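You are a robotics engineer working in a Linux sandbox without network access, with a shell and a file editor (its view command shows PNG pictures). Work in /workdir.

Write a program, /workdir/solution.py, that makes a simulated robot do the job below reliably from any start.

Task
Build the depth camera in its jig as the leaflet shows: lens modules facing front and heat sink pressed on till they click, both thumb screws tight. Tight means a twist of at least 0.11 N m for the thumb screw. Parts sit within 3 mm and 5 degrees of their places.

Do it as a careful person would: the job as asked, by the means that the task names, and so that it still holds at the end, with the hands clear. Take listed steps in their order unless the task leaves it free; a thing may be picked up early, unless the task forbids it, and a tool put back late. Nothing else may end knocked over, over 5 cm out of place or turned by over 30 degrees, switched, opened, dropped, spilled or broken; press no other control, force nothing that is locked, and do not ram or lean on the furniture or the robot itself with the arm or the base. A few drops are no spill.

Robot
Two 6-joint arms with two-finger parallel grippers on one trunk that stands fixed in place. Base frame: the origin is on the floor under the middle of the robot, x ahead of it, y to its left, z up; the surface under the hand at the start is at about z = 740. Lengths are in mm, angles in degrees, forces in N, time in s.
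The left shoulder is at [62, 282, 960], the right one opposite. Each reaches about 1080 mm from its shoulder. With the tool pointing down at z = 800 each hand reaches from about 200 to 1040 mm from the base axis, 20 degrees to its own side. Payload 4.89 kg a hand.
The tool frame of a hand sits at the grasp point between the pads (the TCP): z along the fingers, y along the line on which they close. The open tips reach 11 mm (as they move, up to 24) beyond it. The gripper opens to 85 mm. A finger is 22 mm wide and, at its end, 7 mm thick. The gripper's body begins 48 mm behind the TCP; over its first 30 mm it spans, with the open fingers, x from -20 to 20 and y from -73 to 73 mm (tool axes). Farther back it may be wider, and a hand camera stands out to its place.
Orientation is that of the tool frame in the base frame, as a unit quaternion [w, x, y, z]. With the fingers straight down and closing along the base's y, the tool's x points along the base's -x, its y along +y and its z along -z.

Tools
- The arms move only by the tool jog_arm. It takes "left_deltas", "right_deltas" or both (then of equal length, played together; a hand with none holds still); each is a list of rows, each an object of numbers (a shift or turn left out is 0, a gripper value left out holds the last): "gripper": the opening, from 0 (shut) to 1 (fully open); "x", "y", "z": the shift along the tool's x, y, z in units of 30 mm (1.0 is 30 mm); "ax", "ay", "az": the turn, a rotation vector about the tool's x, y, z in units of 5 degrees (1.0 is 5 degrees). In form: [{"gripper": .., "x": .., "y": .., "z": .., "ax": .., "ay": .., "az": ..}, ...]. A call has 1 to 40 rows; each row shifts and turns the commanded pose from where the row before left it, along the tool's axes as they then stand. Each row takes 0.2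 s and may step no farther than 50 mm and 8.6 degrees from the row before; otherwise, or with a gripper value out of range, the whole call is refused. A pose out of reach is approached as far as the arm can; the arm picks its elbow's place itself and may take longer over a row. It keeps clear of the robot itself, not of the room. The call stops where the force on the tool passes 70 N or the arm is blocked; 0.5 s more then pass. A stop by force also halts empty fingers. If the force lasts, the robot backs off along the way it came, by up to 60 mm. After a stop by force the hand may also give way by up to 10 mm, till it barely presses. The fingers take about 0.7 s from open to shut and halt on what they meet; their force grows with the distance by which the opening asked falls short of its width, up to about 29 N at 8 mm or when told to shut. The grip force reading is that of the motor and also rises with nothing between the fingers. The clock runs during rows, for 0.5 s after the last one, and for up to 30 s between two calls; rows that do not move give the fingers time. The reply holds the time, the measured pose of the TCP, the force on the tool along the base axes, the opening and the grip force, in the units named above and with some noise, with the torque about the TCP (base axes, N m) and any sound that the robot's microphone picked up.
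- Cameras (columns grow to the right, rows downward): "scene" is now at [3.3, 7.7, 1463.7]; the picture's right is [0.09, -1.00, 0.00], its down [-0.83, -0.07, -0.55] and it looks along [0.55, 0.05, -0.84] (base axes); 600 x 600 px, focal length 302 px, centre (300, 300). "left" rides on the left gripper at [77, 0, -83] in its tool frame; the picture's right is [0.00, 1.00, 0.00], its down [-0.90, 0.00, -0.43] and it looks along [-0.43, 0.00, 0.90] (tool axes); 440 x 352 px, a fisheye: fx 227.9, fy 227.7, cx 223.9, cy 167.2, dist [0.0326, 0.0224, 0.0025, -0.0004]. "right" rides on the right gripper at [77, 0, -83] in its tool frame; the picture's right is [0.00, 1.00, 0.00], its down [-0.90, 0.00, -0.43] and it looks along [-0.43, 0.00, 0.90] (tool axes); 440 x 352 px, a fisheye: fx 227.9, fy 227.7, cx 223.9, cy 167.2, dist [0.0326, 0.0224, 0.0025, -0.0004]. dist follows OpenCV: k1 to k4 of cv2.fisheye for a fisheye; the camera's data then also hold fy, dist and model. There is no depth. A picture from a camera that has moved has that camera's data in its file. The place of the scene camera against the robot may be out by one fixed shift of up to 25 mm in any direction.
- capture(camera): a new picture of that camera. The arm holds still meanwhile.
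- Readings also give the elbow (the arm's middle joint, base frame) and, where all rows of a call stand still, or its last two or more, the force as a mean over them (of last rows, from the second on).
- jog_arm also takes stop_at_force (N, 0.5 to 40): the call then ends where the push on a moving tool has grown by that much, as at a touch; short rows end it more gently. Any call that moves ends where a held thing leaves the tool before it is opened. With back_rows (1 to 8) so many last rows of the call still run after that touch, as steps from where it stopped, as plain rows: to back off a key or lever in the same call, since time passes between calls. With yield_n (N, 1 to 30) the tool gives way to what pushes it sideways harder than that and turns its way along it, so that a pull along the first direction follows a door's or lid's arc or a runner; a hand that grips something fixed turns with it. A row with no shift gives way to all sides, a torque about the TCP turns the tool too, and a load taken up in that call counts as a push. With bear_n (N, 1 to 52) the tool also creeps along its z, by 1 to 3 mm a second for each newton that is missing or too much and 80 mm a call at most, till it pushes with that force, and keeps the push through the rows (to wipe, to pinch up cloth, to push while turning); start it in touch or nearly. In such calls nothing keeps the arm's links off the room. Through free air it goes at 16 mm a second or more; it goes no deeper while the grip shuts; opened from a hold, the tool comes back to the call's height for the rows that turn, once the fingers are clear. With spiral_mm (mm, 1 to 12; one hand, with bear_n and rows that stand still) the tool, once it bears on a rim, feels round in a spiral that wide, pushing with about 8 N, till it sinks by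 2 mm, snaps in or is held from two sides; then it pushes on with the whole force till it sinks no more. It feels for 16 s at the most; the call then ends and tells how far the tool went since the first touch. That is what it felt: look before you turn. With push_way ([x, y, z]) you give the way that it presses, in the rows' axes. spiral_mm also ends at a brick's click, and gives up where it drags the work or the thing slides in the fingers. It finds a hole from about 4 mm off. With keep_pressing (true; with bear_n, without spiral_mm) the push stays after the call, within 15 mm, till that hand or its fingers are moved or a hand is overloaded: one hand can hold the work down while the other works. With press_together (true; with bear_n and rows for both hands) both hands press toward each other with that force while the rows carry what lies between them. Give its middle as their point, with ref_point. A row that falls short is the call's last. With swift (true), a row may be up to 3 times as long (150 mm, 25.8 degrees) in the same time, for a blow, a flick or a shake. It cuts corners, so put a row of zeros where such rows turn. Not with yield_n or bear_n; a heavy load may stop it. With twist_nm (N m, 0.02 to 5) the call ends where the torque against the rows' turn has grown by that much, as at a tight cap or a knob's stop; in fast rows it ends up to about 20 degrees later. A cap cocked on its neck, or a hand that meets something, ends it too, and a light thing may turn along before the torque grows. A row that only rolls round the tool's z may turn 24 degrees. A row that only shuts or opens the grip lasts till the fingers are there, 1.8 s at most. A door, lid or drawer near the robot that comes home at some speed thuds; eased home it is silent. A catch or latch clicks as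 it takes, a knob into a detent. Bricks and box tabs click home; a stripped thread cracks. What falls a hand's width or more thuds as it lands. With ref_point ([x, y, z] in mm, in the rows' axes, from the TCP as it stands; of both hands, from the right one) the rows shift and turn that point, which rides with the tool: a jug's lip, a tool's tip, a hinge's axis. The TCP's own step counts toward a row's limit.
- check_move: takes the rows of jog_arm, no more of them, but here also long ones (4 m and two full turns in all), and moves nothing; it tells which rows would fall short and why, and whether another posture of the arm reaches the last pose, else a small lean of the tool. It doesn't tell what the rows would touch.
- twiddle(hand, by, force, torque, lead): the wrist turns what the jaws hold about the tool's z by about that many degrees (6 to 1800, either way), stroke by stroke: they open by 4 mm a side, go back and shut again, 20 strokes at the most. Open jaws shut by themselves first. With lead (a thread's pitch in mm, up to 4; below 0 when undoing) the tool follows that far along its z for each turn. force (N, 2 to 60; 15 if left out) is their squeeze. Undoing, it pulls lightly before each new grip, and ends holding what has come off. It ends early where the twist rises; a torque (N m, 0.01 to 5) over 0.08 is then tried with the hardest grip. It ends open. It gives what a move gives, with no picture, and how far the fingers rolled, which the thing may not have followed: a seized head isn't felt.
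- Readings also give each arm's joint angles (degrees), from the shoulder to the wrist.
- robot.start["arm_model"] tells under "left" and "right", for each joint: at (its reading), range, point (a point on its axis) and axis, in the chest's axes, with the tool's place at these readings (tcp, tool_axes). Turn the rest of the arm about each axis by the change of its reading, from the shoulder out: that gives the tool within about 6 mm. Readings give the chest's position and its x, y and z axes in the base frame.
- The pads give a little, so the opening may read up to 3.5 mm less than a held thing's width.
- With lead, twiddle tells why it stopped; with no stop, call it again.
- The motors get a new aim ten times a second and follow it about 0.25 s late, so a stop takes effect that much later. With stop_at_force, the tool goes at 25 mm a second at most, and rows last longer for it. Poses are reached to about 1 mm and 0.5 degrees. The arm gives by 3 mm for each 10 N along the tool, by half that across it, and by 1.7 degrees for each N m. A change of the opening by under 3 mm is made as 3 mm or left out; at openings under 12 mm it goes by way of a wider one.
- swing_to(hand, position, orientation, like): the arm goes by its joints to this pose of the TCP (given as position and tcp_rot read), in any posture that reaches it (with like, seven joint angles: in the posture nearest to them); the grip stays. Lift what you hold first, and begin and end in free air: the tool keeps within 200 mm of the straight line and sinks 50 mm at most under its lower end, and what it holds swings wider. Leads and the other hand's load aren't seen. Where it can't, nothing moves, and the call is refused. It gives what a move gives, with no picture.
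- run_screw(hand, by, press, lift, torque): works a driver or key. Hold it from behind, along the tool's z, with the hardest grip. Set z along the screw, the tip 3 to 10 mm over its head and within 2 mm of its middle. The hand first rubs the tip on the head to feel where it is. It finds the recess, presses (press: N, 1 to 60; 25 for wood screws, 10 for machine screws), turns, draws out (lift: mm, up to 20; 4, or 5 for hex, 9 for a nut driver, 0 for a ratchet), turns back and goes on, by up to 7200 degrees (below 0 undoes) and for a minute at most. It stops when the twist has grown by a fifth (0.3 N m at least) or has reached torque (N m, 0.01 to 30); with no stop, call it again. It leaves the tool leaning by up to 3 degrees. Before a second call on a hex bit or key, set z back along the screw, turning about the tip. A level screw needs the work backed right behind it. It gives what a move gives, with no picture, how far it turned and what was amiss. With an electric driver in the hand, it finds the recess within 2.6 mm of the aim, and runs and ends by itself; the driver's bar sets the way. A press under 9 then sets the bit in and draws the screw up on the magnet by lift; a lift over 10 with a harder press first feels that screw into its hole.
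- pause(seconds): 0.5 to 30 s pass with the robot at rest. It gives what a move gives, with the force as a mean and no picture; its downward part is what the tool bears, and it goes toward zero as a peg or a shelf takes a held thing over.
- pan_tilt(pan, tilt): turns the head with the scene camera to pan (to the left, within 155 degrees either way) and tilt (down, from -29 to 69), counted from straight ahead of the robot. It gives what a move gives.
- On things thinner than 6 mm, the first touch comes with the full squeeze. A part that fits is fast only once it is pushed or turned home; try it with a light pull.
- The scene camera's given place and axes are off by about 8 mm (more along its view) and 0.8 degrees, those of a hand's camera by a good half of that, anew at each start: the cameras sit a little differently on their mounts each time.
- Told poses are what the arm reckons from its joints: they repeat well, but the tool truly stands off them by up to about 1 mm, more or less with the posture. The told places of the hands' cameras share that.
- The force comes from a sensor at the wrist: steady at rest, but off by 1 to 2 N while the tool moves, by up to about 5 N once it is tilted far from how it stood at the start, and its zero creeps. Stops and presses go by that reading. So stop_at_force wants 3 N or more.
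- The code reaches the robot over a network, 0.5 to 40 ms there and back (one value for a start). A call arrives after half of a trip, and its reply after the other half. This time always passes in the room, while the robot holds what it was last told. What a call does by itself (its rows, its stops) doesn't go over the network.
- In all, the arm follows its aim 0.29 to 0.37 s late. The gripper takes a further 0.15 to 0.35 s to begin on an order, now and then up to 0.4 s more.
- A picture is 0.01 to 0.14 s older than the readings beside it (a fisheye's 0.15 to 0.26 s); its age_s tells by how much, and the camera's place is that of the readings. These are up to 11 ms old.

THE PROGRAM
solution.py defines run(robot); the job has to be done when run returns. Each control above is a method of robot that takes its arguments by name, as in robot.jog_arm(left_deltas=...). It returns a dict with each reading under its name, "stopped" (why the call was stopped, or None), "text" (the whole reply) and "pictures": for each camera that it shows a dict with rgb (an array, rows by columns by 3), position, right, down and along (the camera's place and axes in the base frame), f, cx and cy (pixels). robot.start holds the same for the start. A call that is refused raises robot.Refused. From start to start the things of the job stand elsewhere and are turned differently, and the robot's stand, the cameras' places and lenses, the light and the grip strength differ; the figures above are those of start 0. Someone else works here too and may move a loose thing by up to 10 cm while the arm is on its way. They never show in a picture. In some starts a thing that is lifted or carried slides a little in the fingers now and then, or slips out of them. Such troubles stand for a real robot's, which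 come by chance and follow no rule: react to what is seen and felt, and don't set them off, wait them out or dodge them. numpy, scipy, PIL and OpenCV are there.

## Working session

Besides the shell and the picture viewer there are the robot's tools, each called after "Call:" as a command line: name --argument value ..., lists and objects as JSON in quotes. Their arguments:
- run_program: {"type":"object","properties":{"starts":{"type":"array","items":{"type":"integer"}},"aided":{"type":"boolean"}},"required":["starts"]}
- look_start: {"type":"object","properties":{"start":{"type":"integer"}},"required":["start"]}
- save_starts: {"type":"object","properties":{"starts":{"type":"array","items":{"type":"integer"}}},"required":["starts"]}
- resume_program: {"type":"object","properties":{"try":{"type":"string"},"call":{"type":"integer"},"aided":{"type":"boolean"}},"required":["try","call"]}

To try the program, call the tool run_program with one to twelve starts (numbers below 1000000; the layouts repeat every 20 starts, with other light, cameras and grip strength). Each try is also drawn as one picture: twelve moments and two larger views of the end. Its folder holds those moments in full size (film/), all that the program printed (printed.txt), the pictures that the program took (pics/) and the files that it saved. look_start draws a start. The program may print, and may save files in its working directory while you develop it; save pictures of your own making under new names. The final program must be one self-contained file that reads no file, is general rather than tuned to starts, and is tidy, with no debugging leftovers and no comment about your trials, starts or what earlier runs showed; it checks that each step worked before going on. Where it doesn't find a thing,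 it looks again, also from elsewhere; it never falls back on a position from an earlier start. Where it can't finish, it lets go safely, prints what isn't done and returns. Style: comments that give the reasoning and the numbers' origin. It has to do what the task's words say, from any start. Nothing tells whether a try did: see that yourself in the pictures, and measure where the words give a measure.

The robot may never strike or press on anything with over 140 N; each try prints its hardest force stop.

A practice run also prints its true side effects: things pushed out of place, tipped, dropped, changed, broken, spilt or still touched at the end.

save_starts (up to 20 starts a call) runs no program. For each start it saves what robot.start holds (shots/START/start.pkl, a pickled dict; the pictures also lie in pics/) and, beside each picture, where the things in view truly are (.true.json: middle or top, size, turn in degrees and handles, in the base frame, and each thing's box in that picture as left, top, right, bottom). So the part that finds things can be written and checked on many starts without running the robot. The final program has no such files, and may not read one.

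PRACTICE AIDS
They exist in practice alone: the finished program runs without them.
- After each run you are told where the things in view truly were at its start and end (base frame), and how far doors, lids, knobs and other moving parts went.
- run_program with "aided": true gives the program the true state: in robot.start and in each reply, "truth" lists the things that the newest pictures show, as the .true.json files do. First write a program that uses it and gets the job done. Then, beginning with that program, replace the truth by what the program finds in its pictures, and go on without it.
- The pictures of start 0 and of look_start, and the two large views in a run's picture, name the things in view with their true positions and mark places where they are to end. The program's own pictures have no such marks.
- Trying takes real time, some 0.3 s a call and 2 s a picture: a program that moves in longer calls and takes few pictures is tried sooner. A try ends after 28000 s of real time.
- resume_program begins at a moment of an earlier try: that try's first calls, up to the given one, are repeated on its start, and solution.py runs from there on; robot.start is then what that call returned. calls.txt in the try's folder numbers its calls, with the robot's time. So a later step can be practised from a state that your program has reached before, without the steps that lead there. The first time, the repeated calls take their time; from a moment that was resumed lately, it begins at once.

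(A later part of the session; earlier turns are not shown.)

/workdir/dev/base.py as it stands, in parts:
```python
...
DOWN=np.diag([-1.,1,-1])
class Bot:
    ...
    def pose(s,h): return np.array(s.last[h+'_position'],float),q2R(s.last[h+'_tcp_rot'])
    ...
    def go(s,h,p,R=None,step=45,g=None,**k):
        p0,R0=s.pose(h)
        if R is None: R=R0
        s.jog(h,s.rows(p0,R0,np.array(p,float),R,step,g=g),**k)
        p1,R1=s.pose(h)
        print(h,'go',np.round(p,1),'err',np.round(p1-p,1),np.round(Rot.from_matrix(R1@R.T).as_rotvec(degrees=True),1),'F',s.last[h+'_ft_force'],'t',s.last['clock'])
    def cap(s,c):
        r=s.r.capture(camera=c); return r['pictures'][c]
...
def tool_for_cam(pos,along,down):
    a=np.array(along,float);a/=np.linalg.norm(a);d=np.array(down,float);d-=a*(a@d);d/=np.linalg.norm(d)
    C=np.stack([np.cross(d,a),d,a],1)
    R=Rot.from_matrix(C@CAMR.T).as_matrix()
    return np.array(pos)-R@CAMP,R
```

View /workdir/runs/003_start3/film.png

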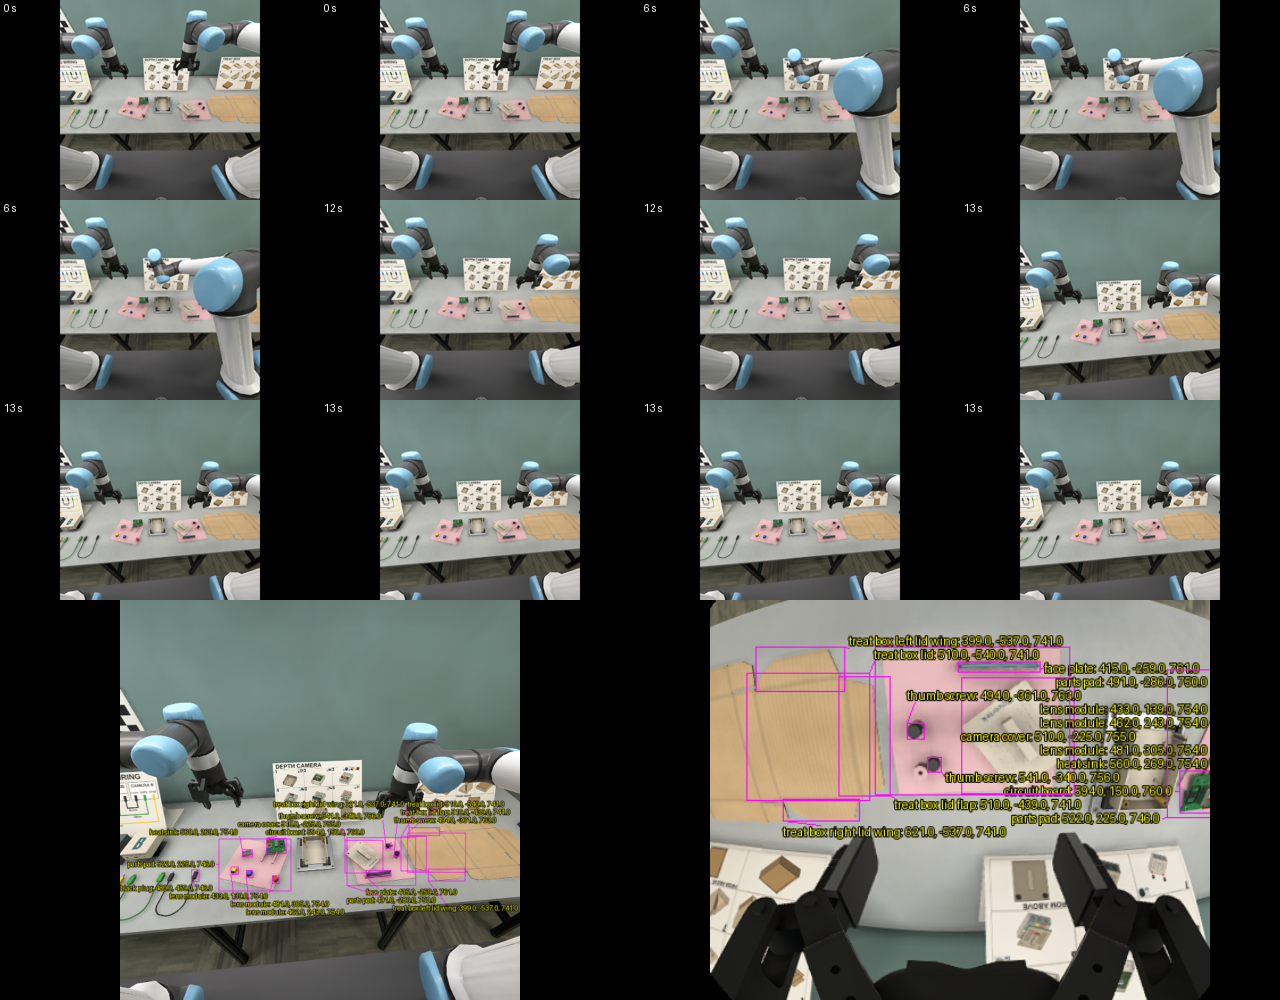

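```bash
cd /workdir; mkdir -p v; cat > mont.py <<'E'
import cv2,sys,numpy as np
# mont.py out scale cols [rot] files
out,sc,cols=sys.argv[1],float(sys.argv[2]),int(sys.argv[3]); fs=sys.argv[4:]
rot=fs[0]=='rot'
if rot: fs=fs[1:]
ims=[]
for f in fs:
    i=cv2.imread(f)
    if rot: i=i[::-1,::-1]
    i=cv2.resize(i,None,fx=sc,fy=sc,interpolation=cv2.INTER_CUBIC if sc>=1 else cv2.INTER_AREA)
    cv2.putText(i,f.split('/')[-1][:-4],(2,12),0,.45,(0,255,255),1); ims.append(i)
H=max(i.shape[0] for i in ims);W=max(i.shape[1] for i in ims)
M=np.zeros((H*((len(ims)+cols-1)//cols),W*cols,3),np.uint8)
for k,i in enumerate(ims): M[k//cols*H:k//cols*H+i.shape[0],k%cols*W:k%cols*W+i.shape[1]]=i
cv2.imwrite(out,M)
E
P=runs/003_start3/pics; python3 mont.py v/a.png 3 1 rot $P/002_right.png;  python3 mont.py v/b.png 2 2 rot $P/009_right.png $P/004_right.png $P/011_right.png $P/015_right.png
```

```text
(no output)
```

View /workdir/v/a.png

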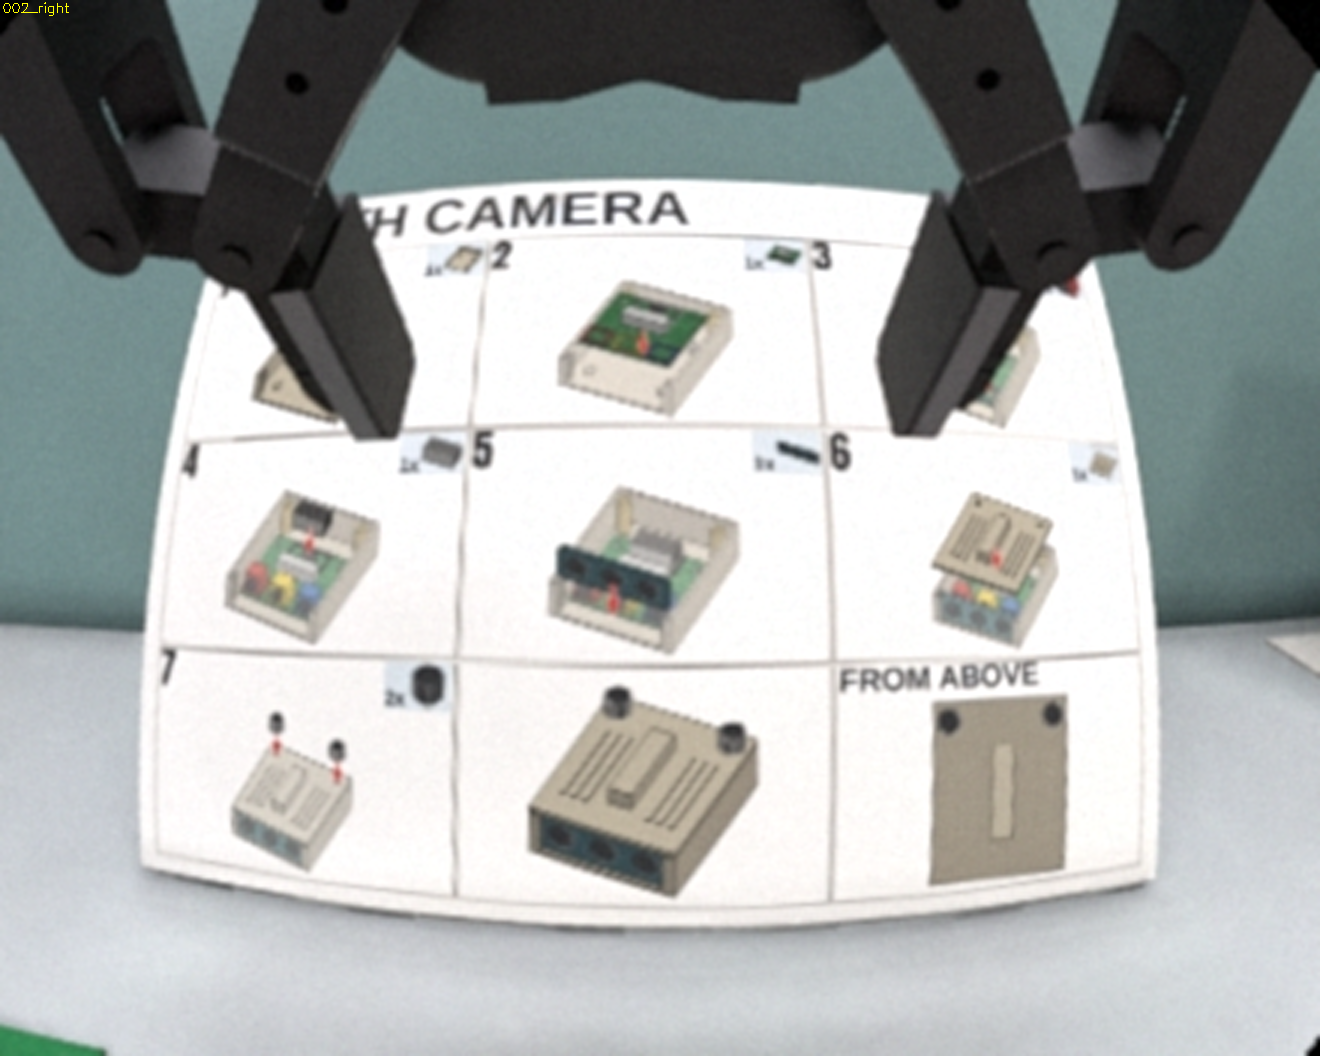

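View /workdir/v/b.png

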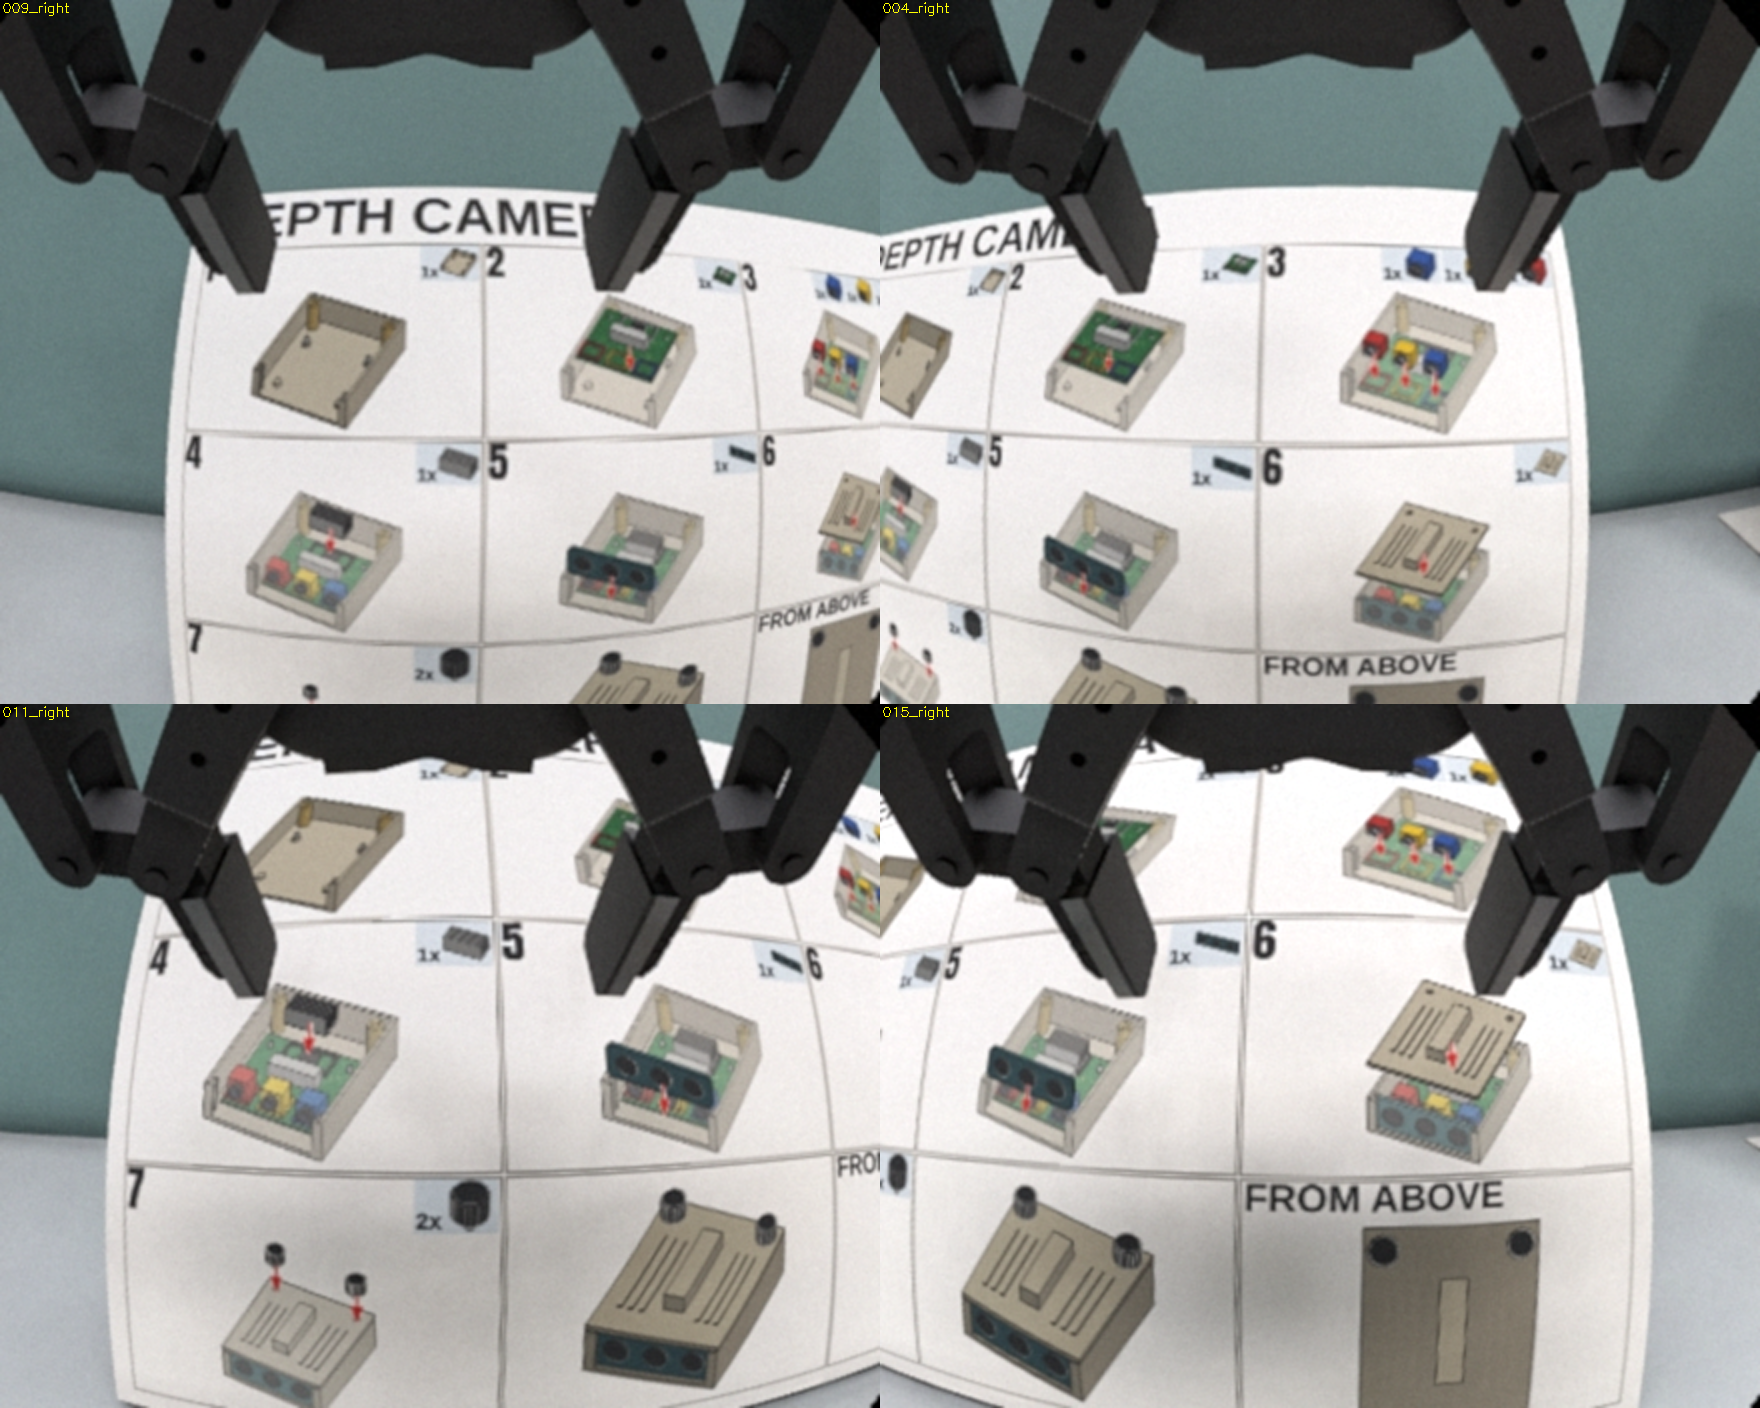

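```bash
cd /workdir; cat > dev/e2.py <<'E'
def view(b,h,P,az,el,d,roll=0):
    # camera looks along azimuth az (0: +x), el degrees below the horizon
    a=np.array([np.cos(np.radians(el))*np.cos(np.radians(az)),np.cos(np.radians(el))*np.sin(np.radians(az)),-np.sin(np.radians(el))])
    dn=np.array([np.sin(np.radians(el))*np.cos(np.radians(az)),np.sin(np.radians(el))*np.sin(np.radians(az)),np.cos(np.radians(el))])
    p,R=tool_for_cam(np.array(P)-a*d,a,dn)
    p0,R0=b.pose(h)
    # turn by way of the plain downward pose, so that the wrist does not wind up
    if np.linalg.norm(Rot.from_matrix(R0.T@R).as_rotvec(degrees=True))>100:
        b.go(h,(p0+p)/2+[0,0,60],DOWN)
    b.go(h,p,R); return b.cap(h)
def run(robot):
    b=Bot(robot)
    T=robot.start['truth']
    def C(n): return [np.array(t['centre']) for t in T if t['name']==n]
    h='right'
    c=C('camera case')[0]
    for az,el,d in [(0,90,175),(0,65,165),(0,45,160),(60,60,165),(100,60,165),(150,55,165),(-60,60,165),(-100,60,165)]:
        view(b,h,c,az,el,d)
    c=C('camera cover')[0]
    for az,el,d in [(0,90,160),(0,55,150),(90,55,150)]:
        view(b,h,c,az,el,d)
    c=C('face plate')[0]
    for az,el,d in [(0,90,160),(0,50,130),(80,55,150),(160,50,130)]:
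        view(b,h,c,az,el,d)
    c=sum(C('thumb screw'))/2
    for az,el,d in [(0,90,150),(0,45,130),(80,40,120)]:
        view(b,h,c,az,el,d)
    b.go(h,[500,-400,1000],DOWN)
    h='left'
    c=C('circuit board')[0]
    for az,el,d in [(0,90,150),(0,50,135),(-60,50,135),(-130,50,135),(60,50,135),(130,50,135)]:
        view(b,h,c,az,el,d)
    c=C('heat sink')[0]
    for az,el,d in [(0,90,150),(0,45,125),(-90,45,125)]:
        view(b,h,c,az,el,d)
    c=sorted(C('lens module'),key=lambda v:v[1])[1]
    for az,el,d in [(0,90,150),(0,40,120),(-90,40,120),(-160,45,125)]:
        view(b,h,c,az,el,d)
E
cat dev/base.py dev/e2.py > solution.py
```

```text
(no output)
```

Call:
run_program --starts '[19]' --aided true

```text
start 19: the program ran to its end; ended at 94 s after 68 calls; force stops 0; side effects: none; picture: runs/004_start19/film.png
truly, at the start (base frame, mm): circuit board middle [522.0, 133.0, 761.0], turned 118.0 degrees; face plate middle [463.0, -279.0, 761.0], turned -82.0 degrees; camera cover middle [642.0, -247.0, 754.0], turned 7.0 degrees; lens module middle [439.0, 113.0, 754.0], turned -91.0 degrees; lens module middle [441.0, 243.0, 754.0], turned -91.0 degrees; lens module middle [440.0, 178.0, 754.0], turned -91.0 degrees; heat sink middle [544.0, 242.0, 754.0], turned -91.0 degrees; thumb screw middle [552.0, -373.0, 763.0], turned 98.0 degrees; thumb screw middle [637.0, -365.0, 754.0], turned 96.0 degrees; parts pad middle [542.0, -298.0, 750.0], turned -82.0 degrees; camera case middle [595.0, -70.0, 768.0], turned -90.0 degrees; parts pad middle [503.0, 177.0, 746.0], turned -91.0 degrees; treat box lid flap middle [560.0, -489.0, 741.0], turned to 0.0 degrees (shut 90.0, open 0.0); black plug middle [530.0, 409.0, 746.0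], turned -90.0 degrees; camera leaflet middle [831.0, 7.0, 873.0], turned -86.0 degrees; treat box lid middle [560.0, -590.0, 741.0], turned to 0.0 degrees (shut 90.0, open 0.0)
truly, at the end (base frame, mm): circuit board middle [522.0, 133.0, 761.0], turned 118.0 degrees; face plate middle [463.0, -279.0, 761.0], turned -82.0 degrees; camera cover middle [642.0, -247.0, 754.0], turned 7.0 degrees; lens module middle [439.0, 113.0, 754.0], turned -91.0 degrees; lens module middle [441.0, 243.0, 754.0], turned -91.0 degrees; lens module middle [440.0, 178.0, 754.0], turned -91.0 degrees; heat sink middle [544.0, 242.0, 754.0], turned -91.0 degrees; thumb screw middle [552.0, -373.0, 763.0], turned 98.0 degrees; thumb screw middle [637.0, -365.0, 754.0], turned 96.0 degrees; parts pad middle [503.0, 177.0, 746.0], turned -91.0 degrees; black plug middle [530.0, 409.0, 746.0], turned -90.0 degrees; parts pad middle [542.0, -298.0, 750.0], turned -82.0 degrees; treat box lid flap middle [560.0, -489.0, 741.0], turned to 0.0 degrees (shut 90.0, open 0.0); black lead middle [437.0, 455.0, 743.0]; camera case middle [595.0, -70.0, 768.0], turned -90.0 degrees; treat box left lid wing middle [449.0, -587.0, 741.0], turned to 0.0 degrees (shut 90.0, open 0.0)
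truly, parts that move: treat box lid flap turns from 90 (shut) to 0 (open) degrees: 0 at the start, 0 to 0 on the way, 0 at the end; treat box lid turns from 90 (shut) to 0 (open) degrees: 0 at the start, 0 to 0 on the way, 0 at the end; treat box right lid wing turns from 90 (shut) to 0 (open) degrees: 0 at the start, 0 to 0 on the way, 0 at the end; treat box left lid wing turns from 90 (shut) to 0 (open) degrees: 0 at the start, 0 to 0 on the way, 0 at the end; treat box right back ear turns from 90 (shut) to 0 (open) degrees: 0 at the start, 0 to 0 on the way, 0 at the end; treat box back wall turns from 90 (shut) to 0 (open) degrees: -0 at the start, -0 to -0 on the way, -0 at the end
47.   806. ] err [-0.7  0.1  0. ] [ 0.2  0.3 -0.2] F [-1.4, -0.4, -2.5] t 24.1
right go [ 645.7 -247.   807.8] err [0.1 0.6 0. ] [-0.2 -0.3 -0.1] F [0.4, -0.4, 0.6] t 25.8
right go [ 642.  -243.3  807.8] err [ 0.2 -0.5  0. ] [ 0.  -0.   0.2] F [-0.4, -0.2, 0.2] t 28.9
right go [ 496.8 -279.   813. ] err [-0.3  0.7  0.1] [-0.1 -0.1 -0.2] F [-0.3, -0.9, -1.9] t 31.9
right go [ 474.8 -279.   799.6] err [ 0.6 -0.1  0.4] [ 0.2  0.2 -0.1] F [0.5, -0.4, 0.8] t 33.6
right go [ 463.6 -275.4  814.8] err [-0.6 -0.4 -0.1] [-0.3  0.1  0.3] F [0.1, -0.1, 0.2] t 36.5
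right go [ 451.9 -275.   799.6] err [ 0.3  0.8 -0.4] [ 0.2 -0.2 -0.1] F [-1.1, -0.9, -0.9] t 39.2
right go [ 540.3 -321.6  859.8] err [-0.6  0.  -0.1] [ 0.2  0.  -0.3] F [-1.3, -0.9, -0.2] t 44.0
right go [ 628.3 -369.   800.5] err [-0.  -0.3  0.7] [-0.1 -0.2  0.1] F [-0.5, -0.8, -2.4] t 46.4
right go [ 602.9 -369.   798. ] err [ 0.   0.5 -0.6] [-0.1  0.4  0.1] F [0.4, -0.7, 0.8] t 49.1
right go [ 596.7 -356.6  792.1] err [ 0.5 -0.2  0.3] [ 0.1 -0.   0.2] F [0.5, 0.3, 0.0] t 52.0
right go [ 500 -400 1000] err [-0.4  0.6  0.2] [ 0.1 -0.1 -0.3] F [-0.2, -0.7, -1.3] t 55.0
left go [555.8 133.  803. ] err [-0.8  0.  -0.2] [-0.1  0.1 -0.2] F [-0.7, 0.3, 0.6] t 57.0
left go [530.6 133.  803.4] err [ 1.  -0.4  0.8] [-0.1  0.1 -0. ] F [0.7, -0.1, -0.4] t 58.9
left go [526.3 125.6 803.4] err [-0.4  0.3 -1.1] [ 0.1 -0.3  0. ] F [1.0, -0.4, 0.4] t 61.2
left go [516.5 126.4 803.4] err [-0.5 -0.4  0.9] [-0.3  0.1  0.4] F [0.4, 0.1, 0.7] t 63.7
left go [521.1 133.2 863.9] err [ 0.8  0.2 -0.7] [ 0.1  0.  -0.5] F [0.6, 0.3, 0.0] t 67.8
left go [526.3 140.4 803.4] err [-0.1 -0.   0.3] [0.2 0.  0.4] F [0.3, 0.2, -0.2] t 70.0
left go [516.5 139.6 803.4] err [-0.2 -0.3 -0.1] [0.2 0.1 0. ] F [-0.2, 0.1, 0.0] t 72.5
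left go [547.1 190.6 859.6] err [-0.4 -0.2 -0.6] [-0.3 -0.1 -0.3] F [0.2, 0.4, -0.1] t 76.5
left go [577.8 242.  796. ] err [-0.1  0.1  0.4] [0.  0.2 0.1] F [-0.7, 0.8, 0.6] t 78.0
left go [555.9 242.  789.9] err [ 0.1  0.8 -0.5] [-0.   0.1  0.2] F [1.4, -0.1, -0.2] t 79.9
left go [544.  230.1 789.9] err [ 0.2 -0.8  0.7] [ 0.2 -0.3 -0.1] F [0.9, 0.3, 1.2] t 82.9
left go [473.8 178.  796. ] err [-0.4  1.  -0.5] [-0.   0.3 -0.1] F [-0.7, 1.0, 0.4] t 86.2
left go [452.6 178.  787.6] err [0.4 0.2 0.2] [0.  0.1 0. ] F [1.4, -0.4, -0.1] t 88.3
left go [440.  165.4 787.6] err [-0.  -0.7  0.2] [ 0.  -0.3  0.1] F [0.2, 0.3, 0.5] t 91.4
left go [428.8 173.9 789.9] err [-0.2 -0.3 -0.5] [ 0.2  0.4 -0.1] F [-0.4, 0.5, 0.8] t 93.8
```

```bash
cd /workdir; P=runs/004_start19/pics; ls $P | grep png | tr '\n' ' '; F=($(ls $P/*png | grep -v 000_)); python3 mont.py v/a.png 2 2 rot ${F[@]:0:4};python3 mont.py v/b.png 2 2 rot ${F[@]:4:4}
```

```text
000_left.png 000_right.png 000_scene.png 002_right.png 004_right.png 006_right.png 009_right.png 011_right.png 013_right.png 017_right.png 019_right.png 023_right.png 025_right.png 028_right.png 030_right.png 032_right.png 035_right.png 037_right.png 041_right.png 044_right.png 046_right.png 050_left.png 052_left.png 055_left.png 057_left.png 061_left.png 063_left.png 067_left.png 069_left.png 072_left.png 074_left.png 077_left.png 079_left.png 082_left.png 
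```

View /workdir/v/a.png

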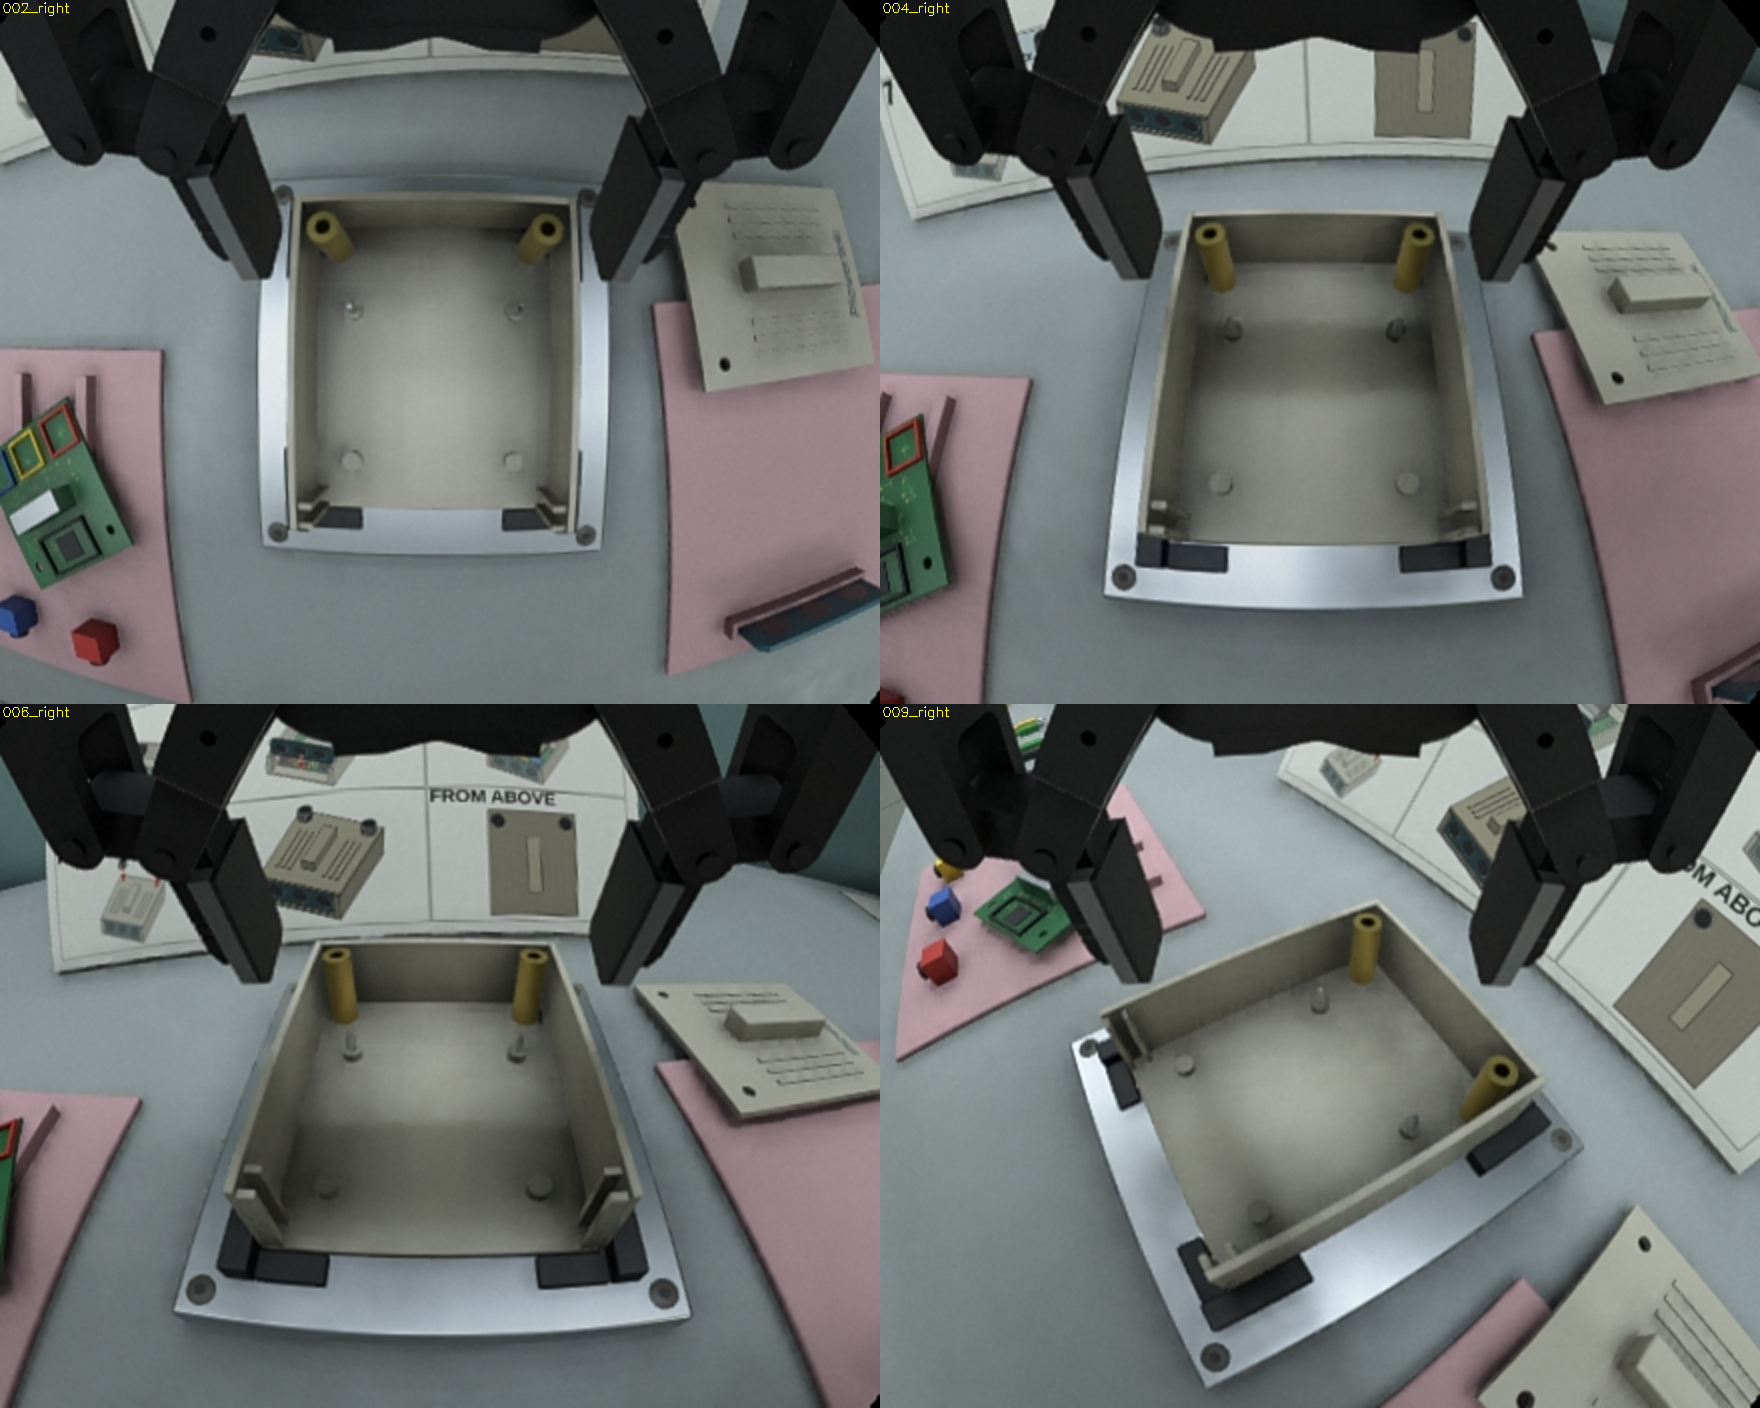

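View /workdir/v/b.png

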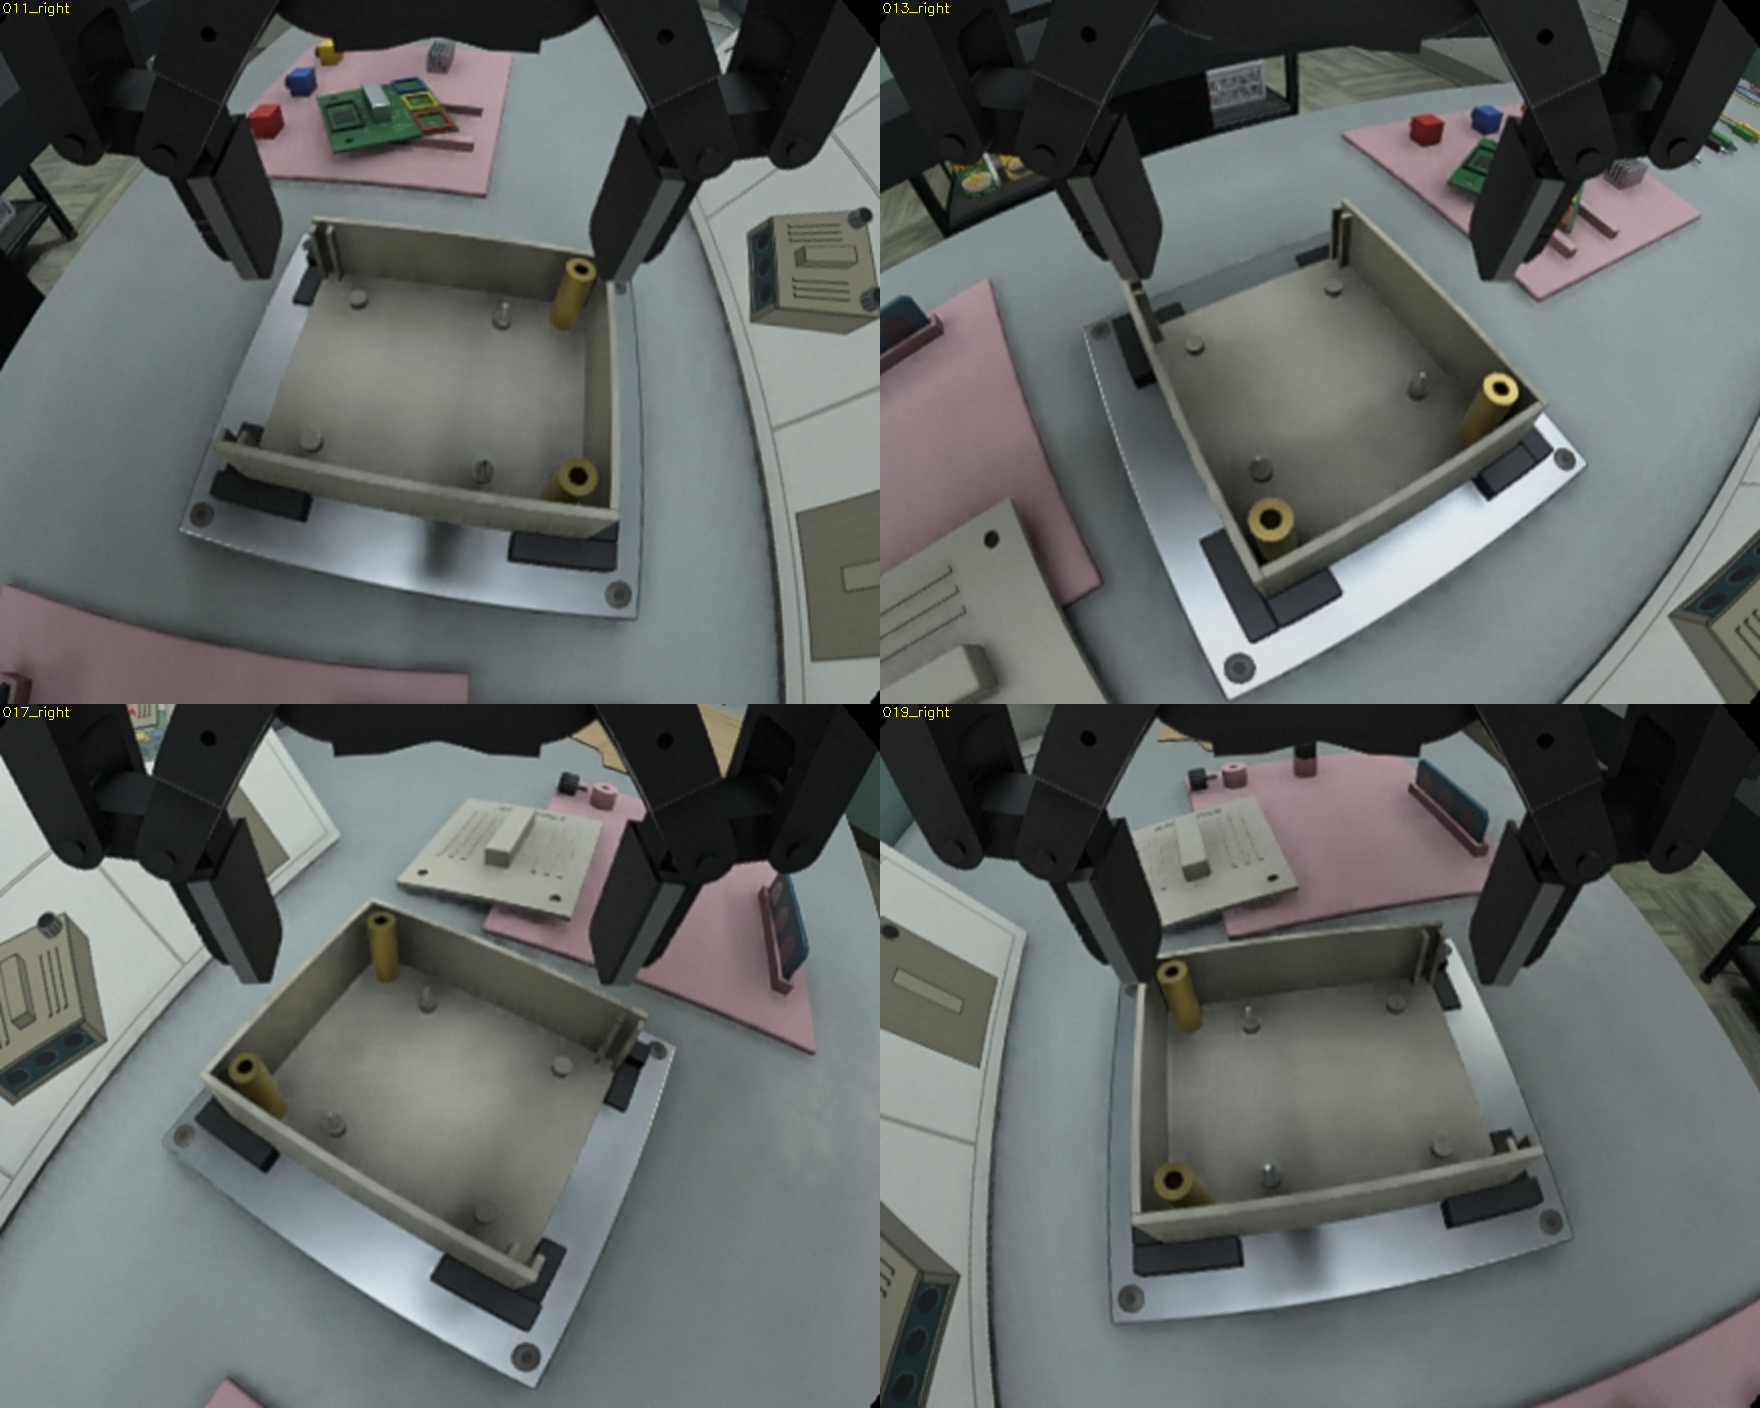

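```bash
cd /workdir; cat > crop.py <<'E'
import cv2,sys,numpy as np
# crop.py out scale cols w h files[@cx,cy]   (pictures turned by 180 degrees; cx,cy in the turned picture)
out,sc,cols,w,h=sys.argv[1],float(sys.argv[2]),int(sys.argv[3]),int(sys.argv[4]),int(sys.argv[5]); ims=[]
for f in sys.argv[6:]:
    c=(220,180)
    if '@' in f: f,c=f.split('@'); c=tuple(map(int,c.split(',')))
    i=cv2.imread(f)[::-1,::-1]
    i=cv2.getRectSubPix(np.ascontiguousarray(i),(w,h),(c[0]+.5*(1-w%2),c[1]+.5*(1-h%2)))
    i=(255*(i/255.)**.75).astype(np.uint8)
    i=cv2.resize(i,None,fx=sc,fy=sc,interpolation=cv2.INTER_CUBIC)
    cv2.putText(i,f.split('/')[-1][:-4],(2,12),0,.45,(0,255,255),1); ims.append(i)
H,W=ims[0].shape[:2]
M=np.zeros((H*((len(ims)+cols-1)//cols),W*cols,3),np.uint8)
for k,i in enumerate(ims): M[k//cols*H:k//cols*H+H,k%cols*W:k%cols*W+W]=i
cv2.imwrite(out,M)
E
P=runs/004_start19/pics; F=($(ls $P/*png | grep -v 000_)); python3 crop.py v/a.png 2 3 260 220 ${F[@]:8:9};python3 crop.py v/b.png 3 3 190 170 ${F[@]:18:6}; python3 crop.py v/c.png 4 3 120 100 ${F[@]:24:7} ${F[@]:16:2}
```

```text
(no output)
```

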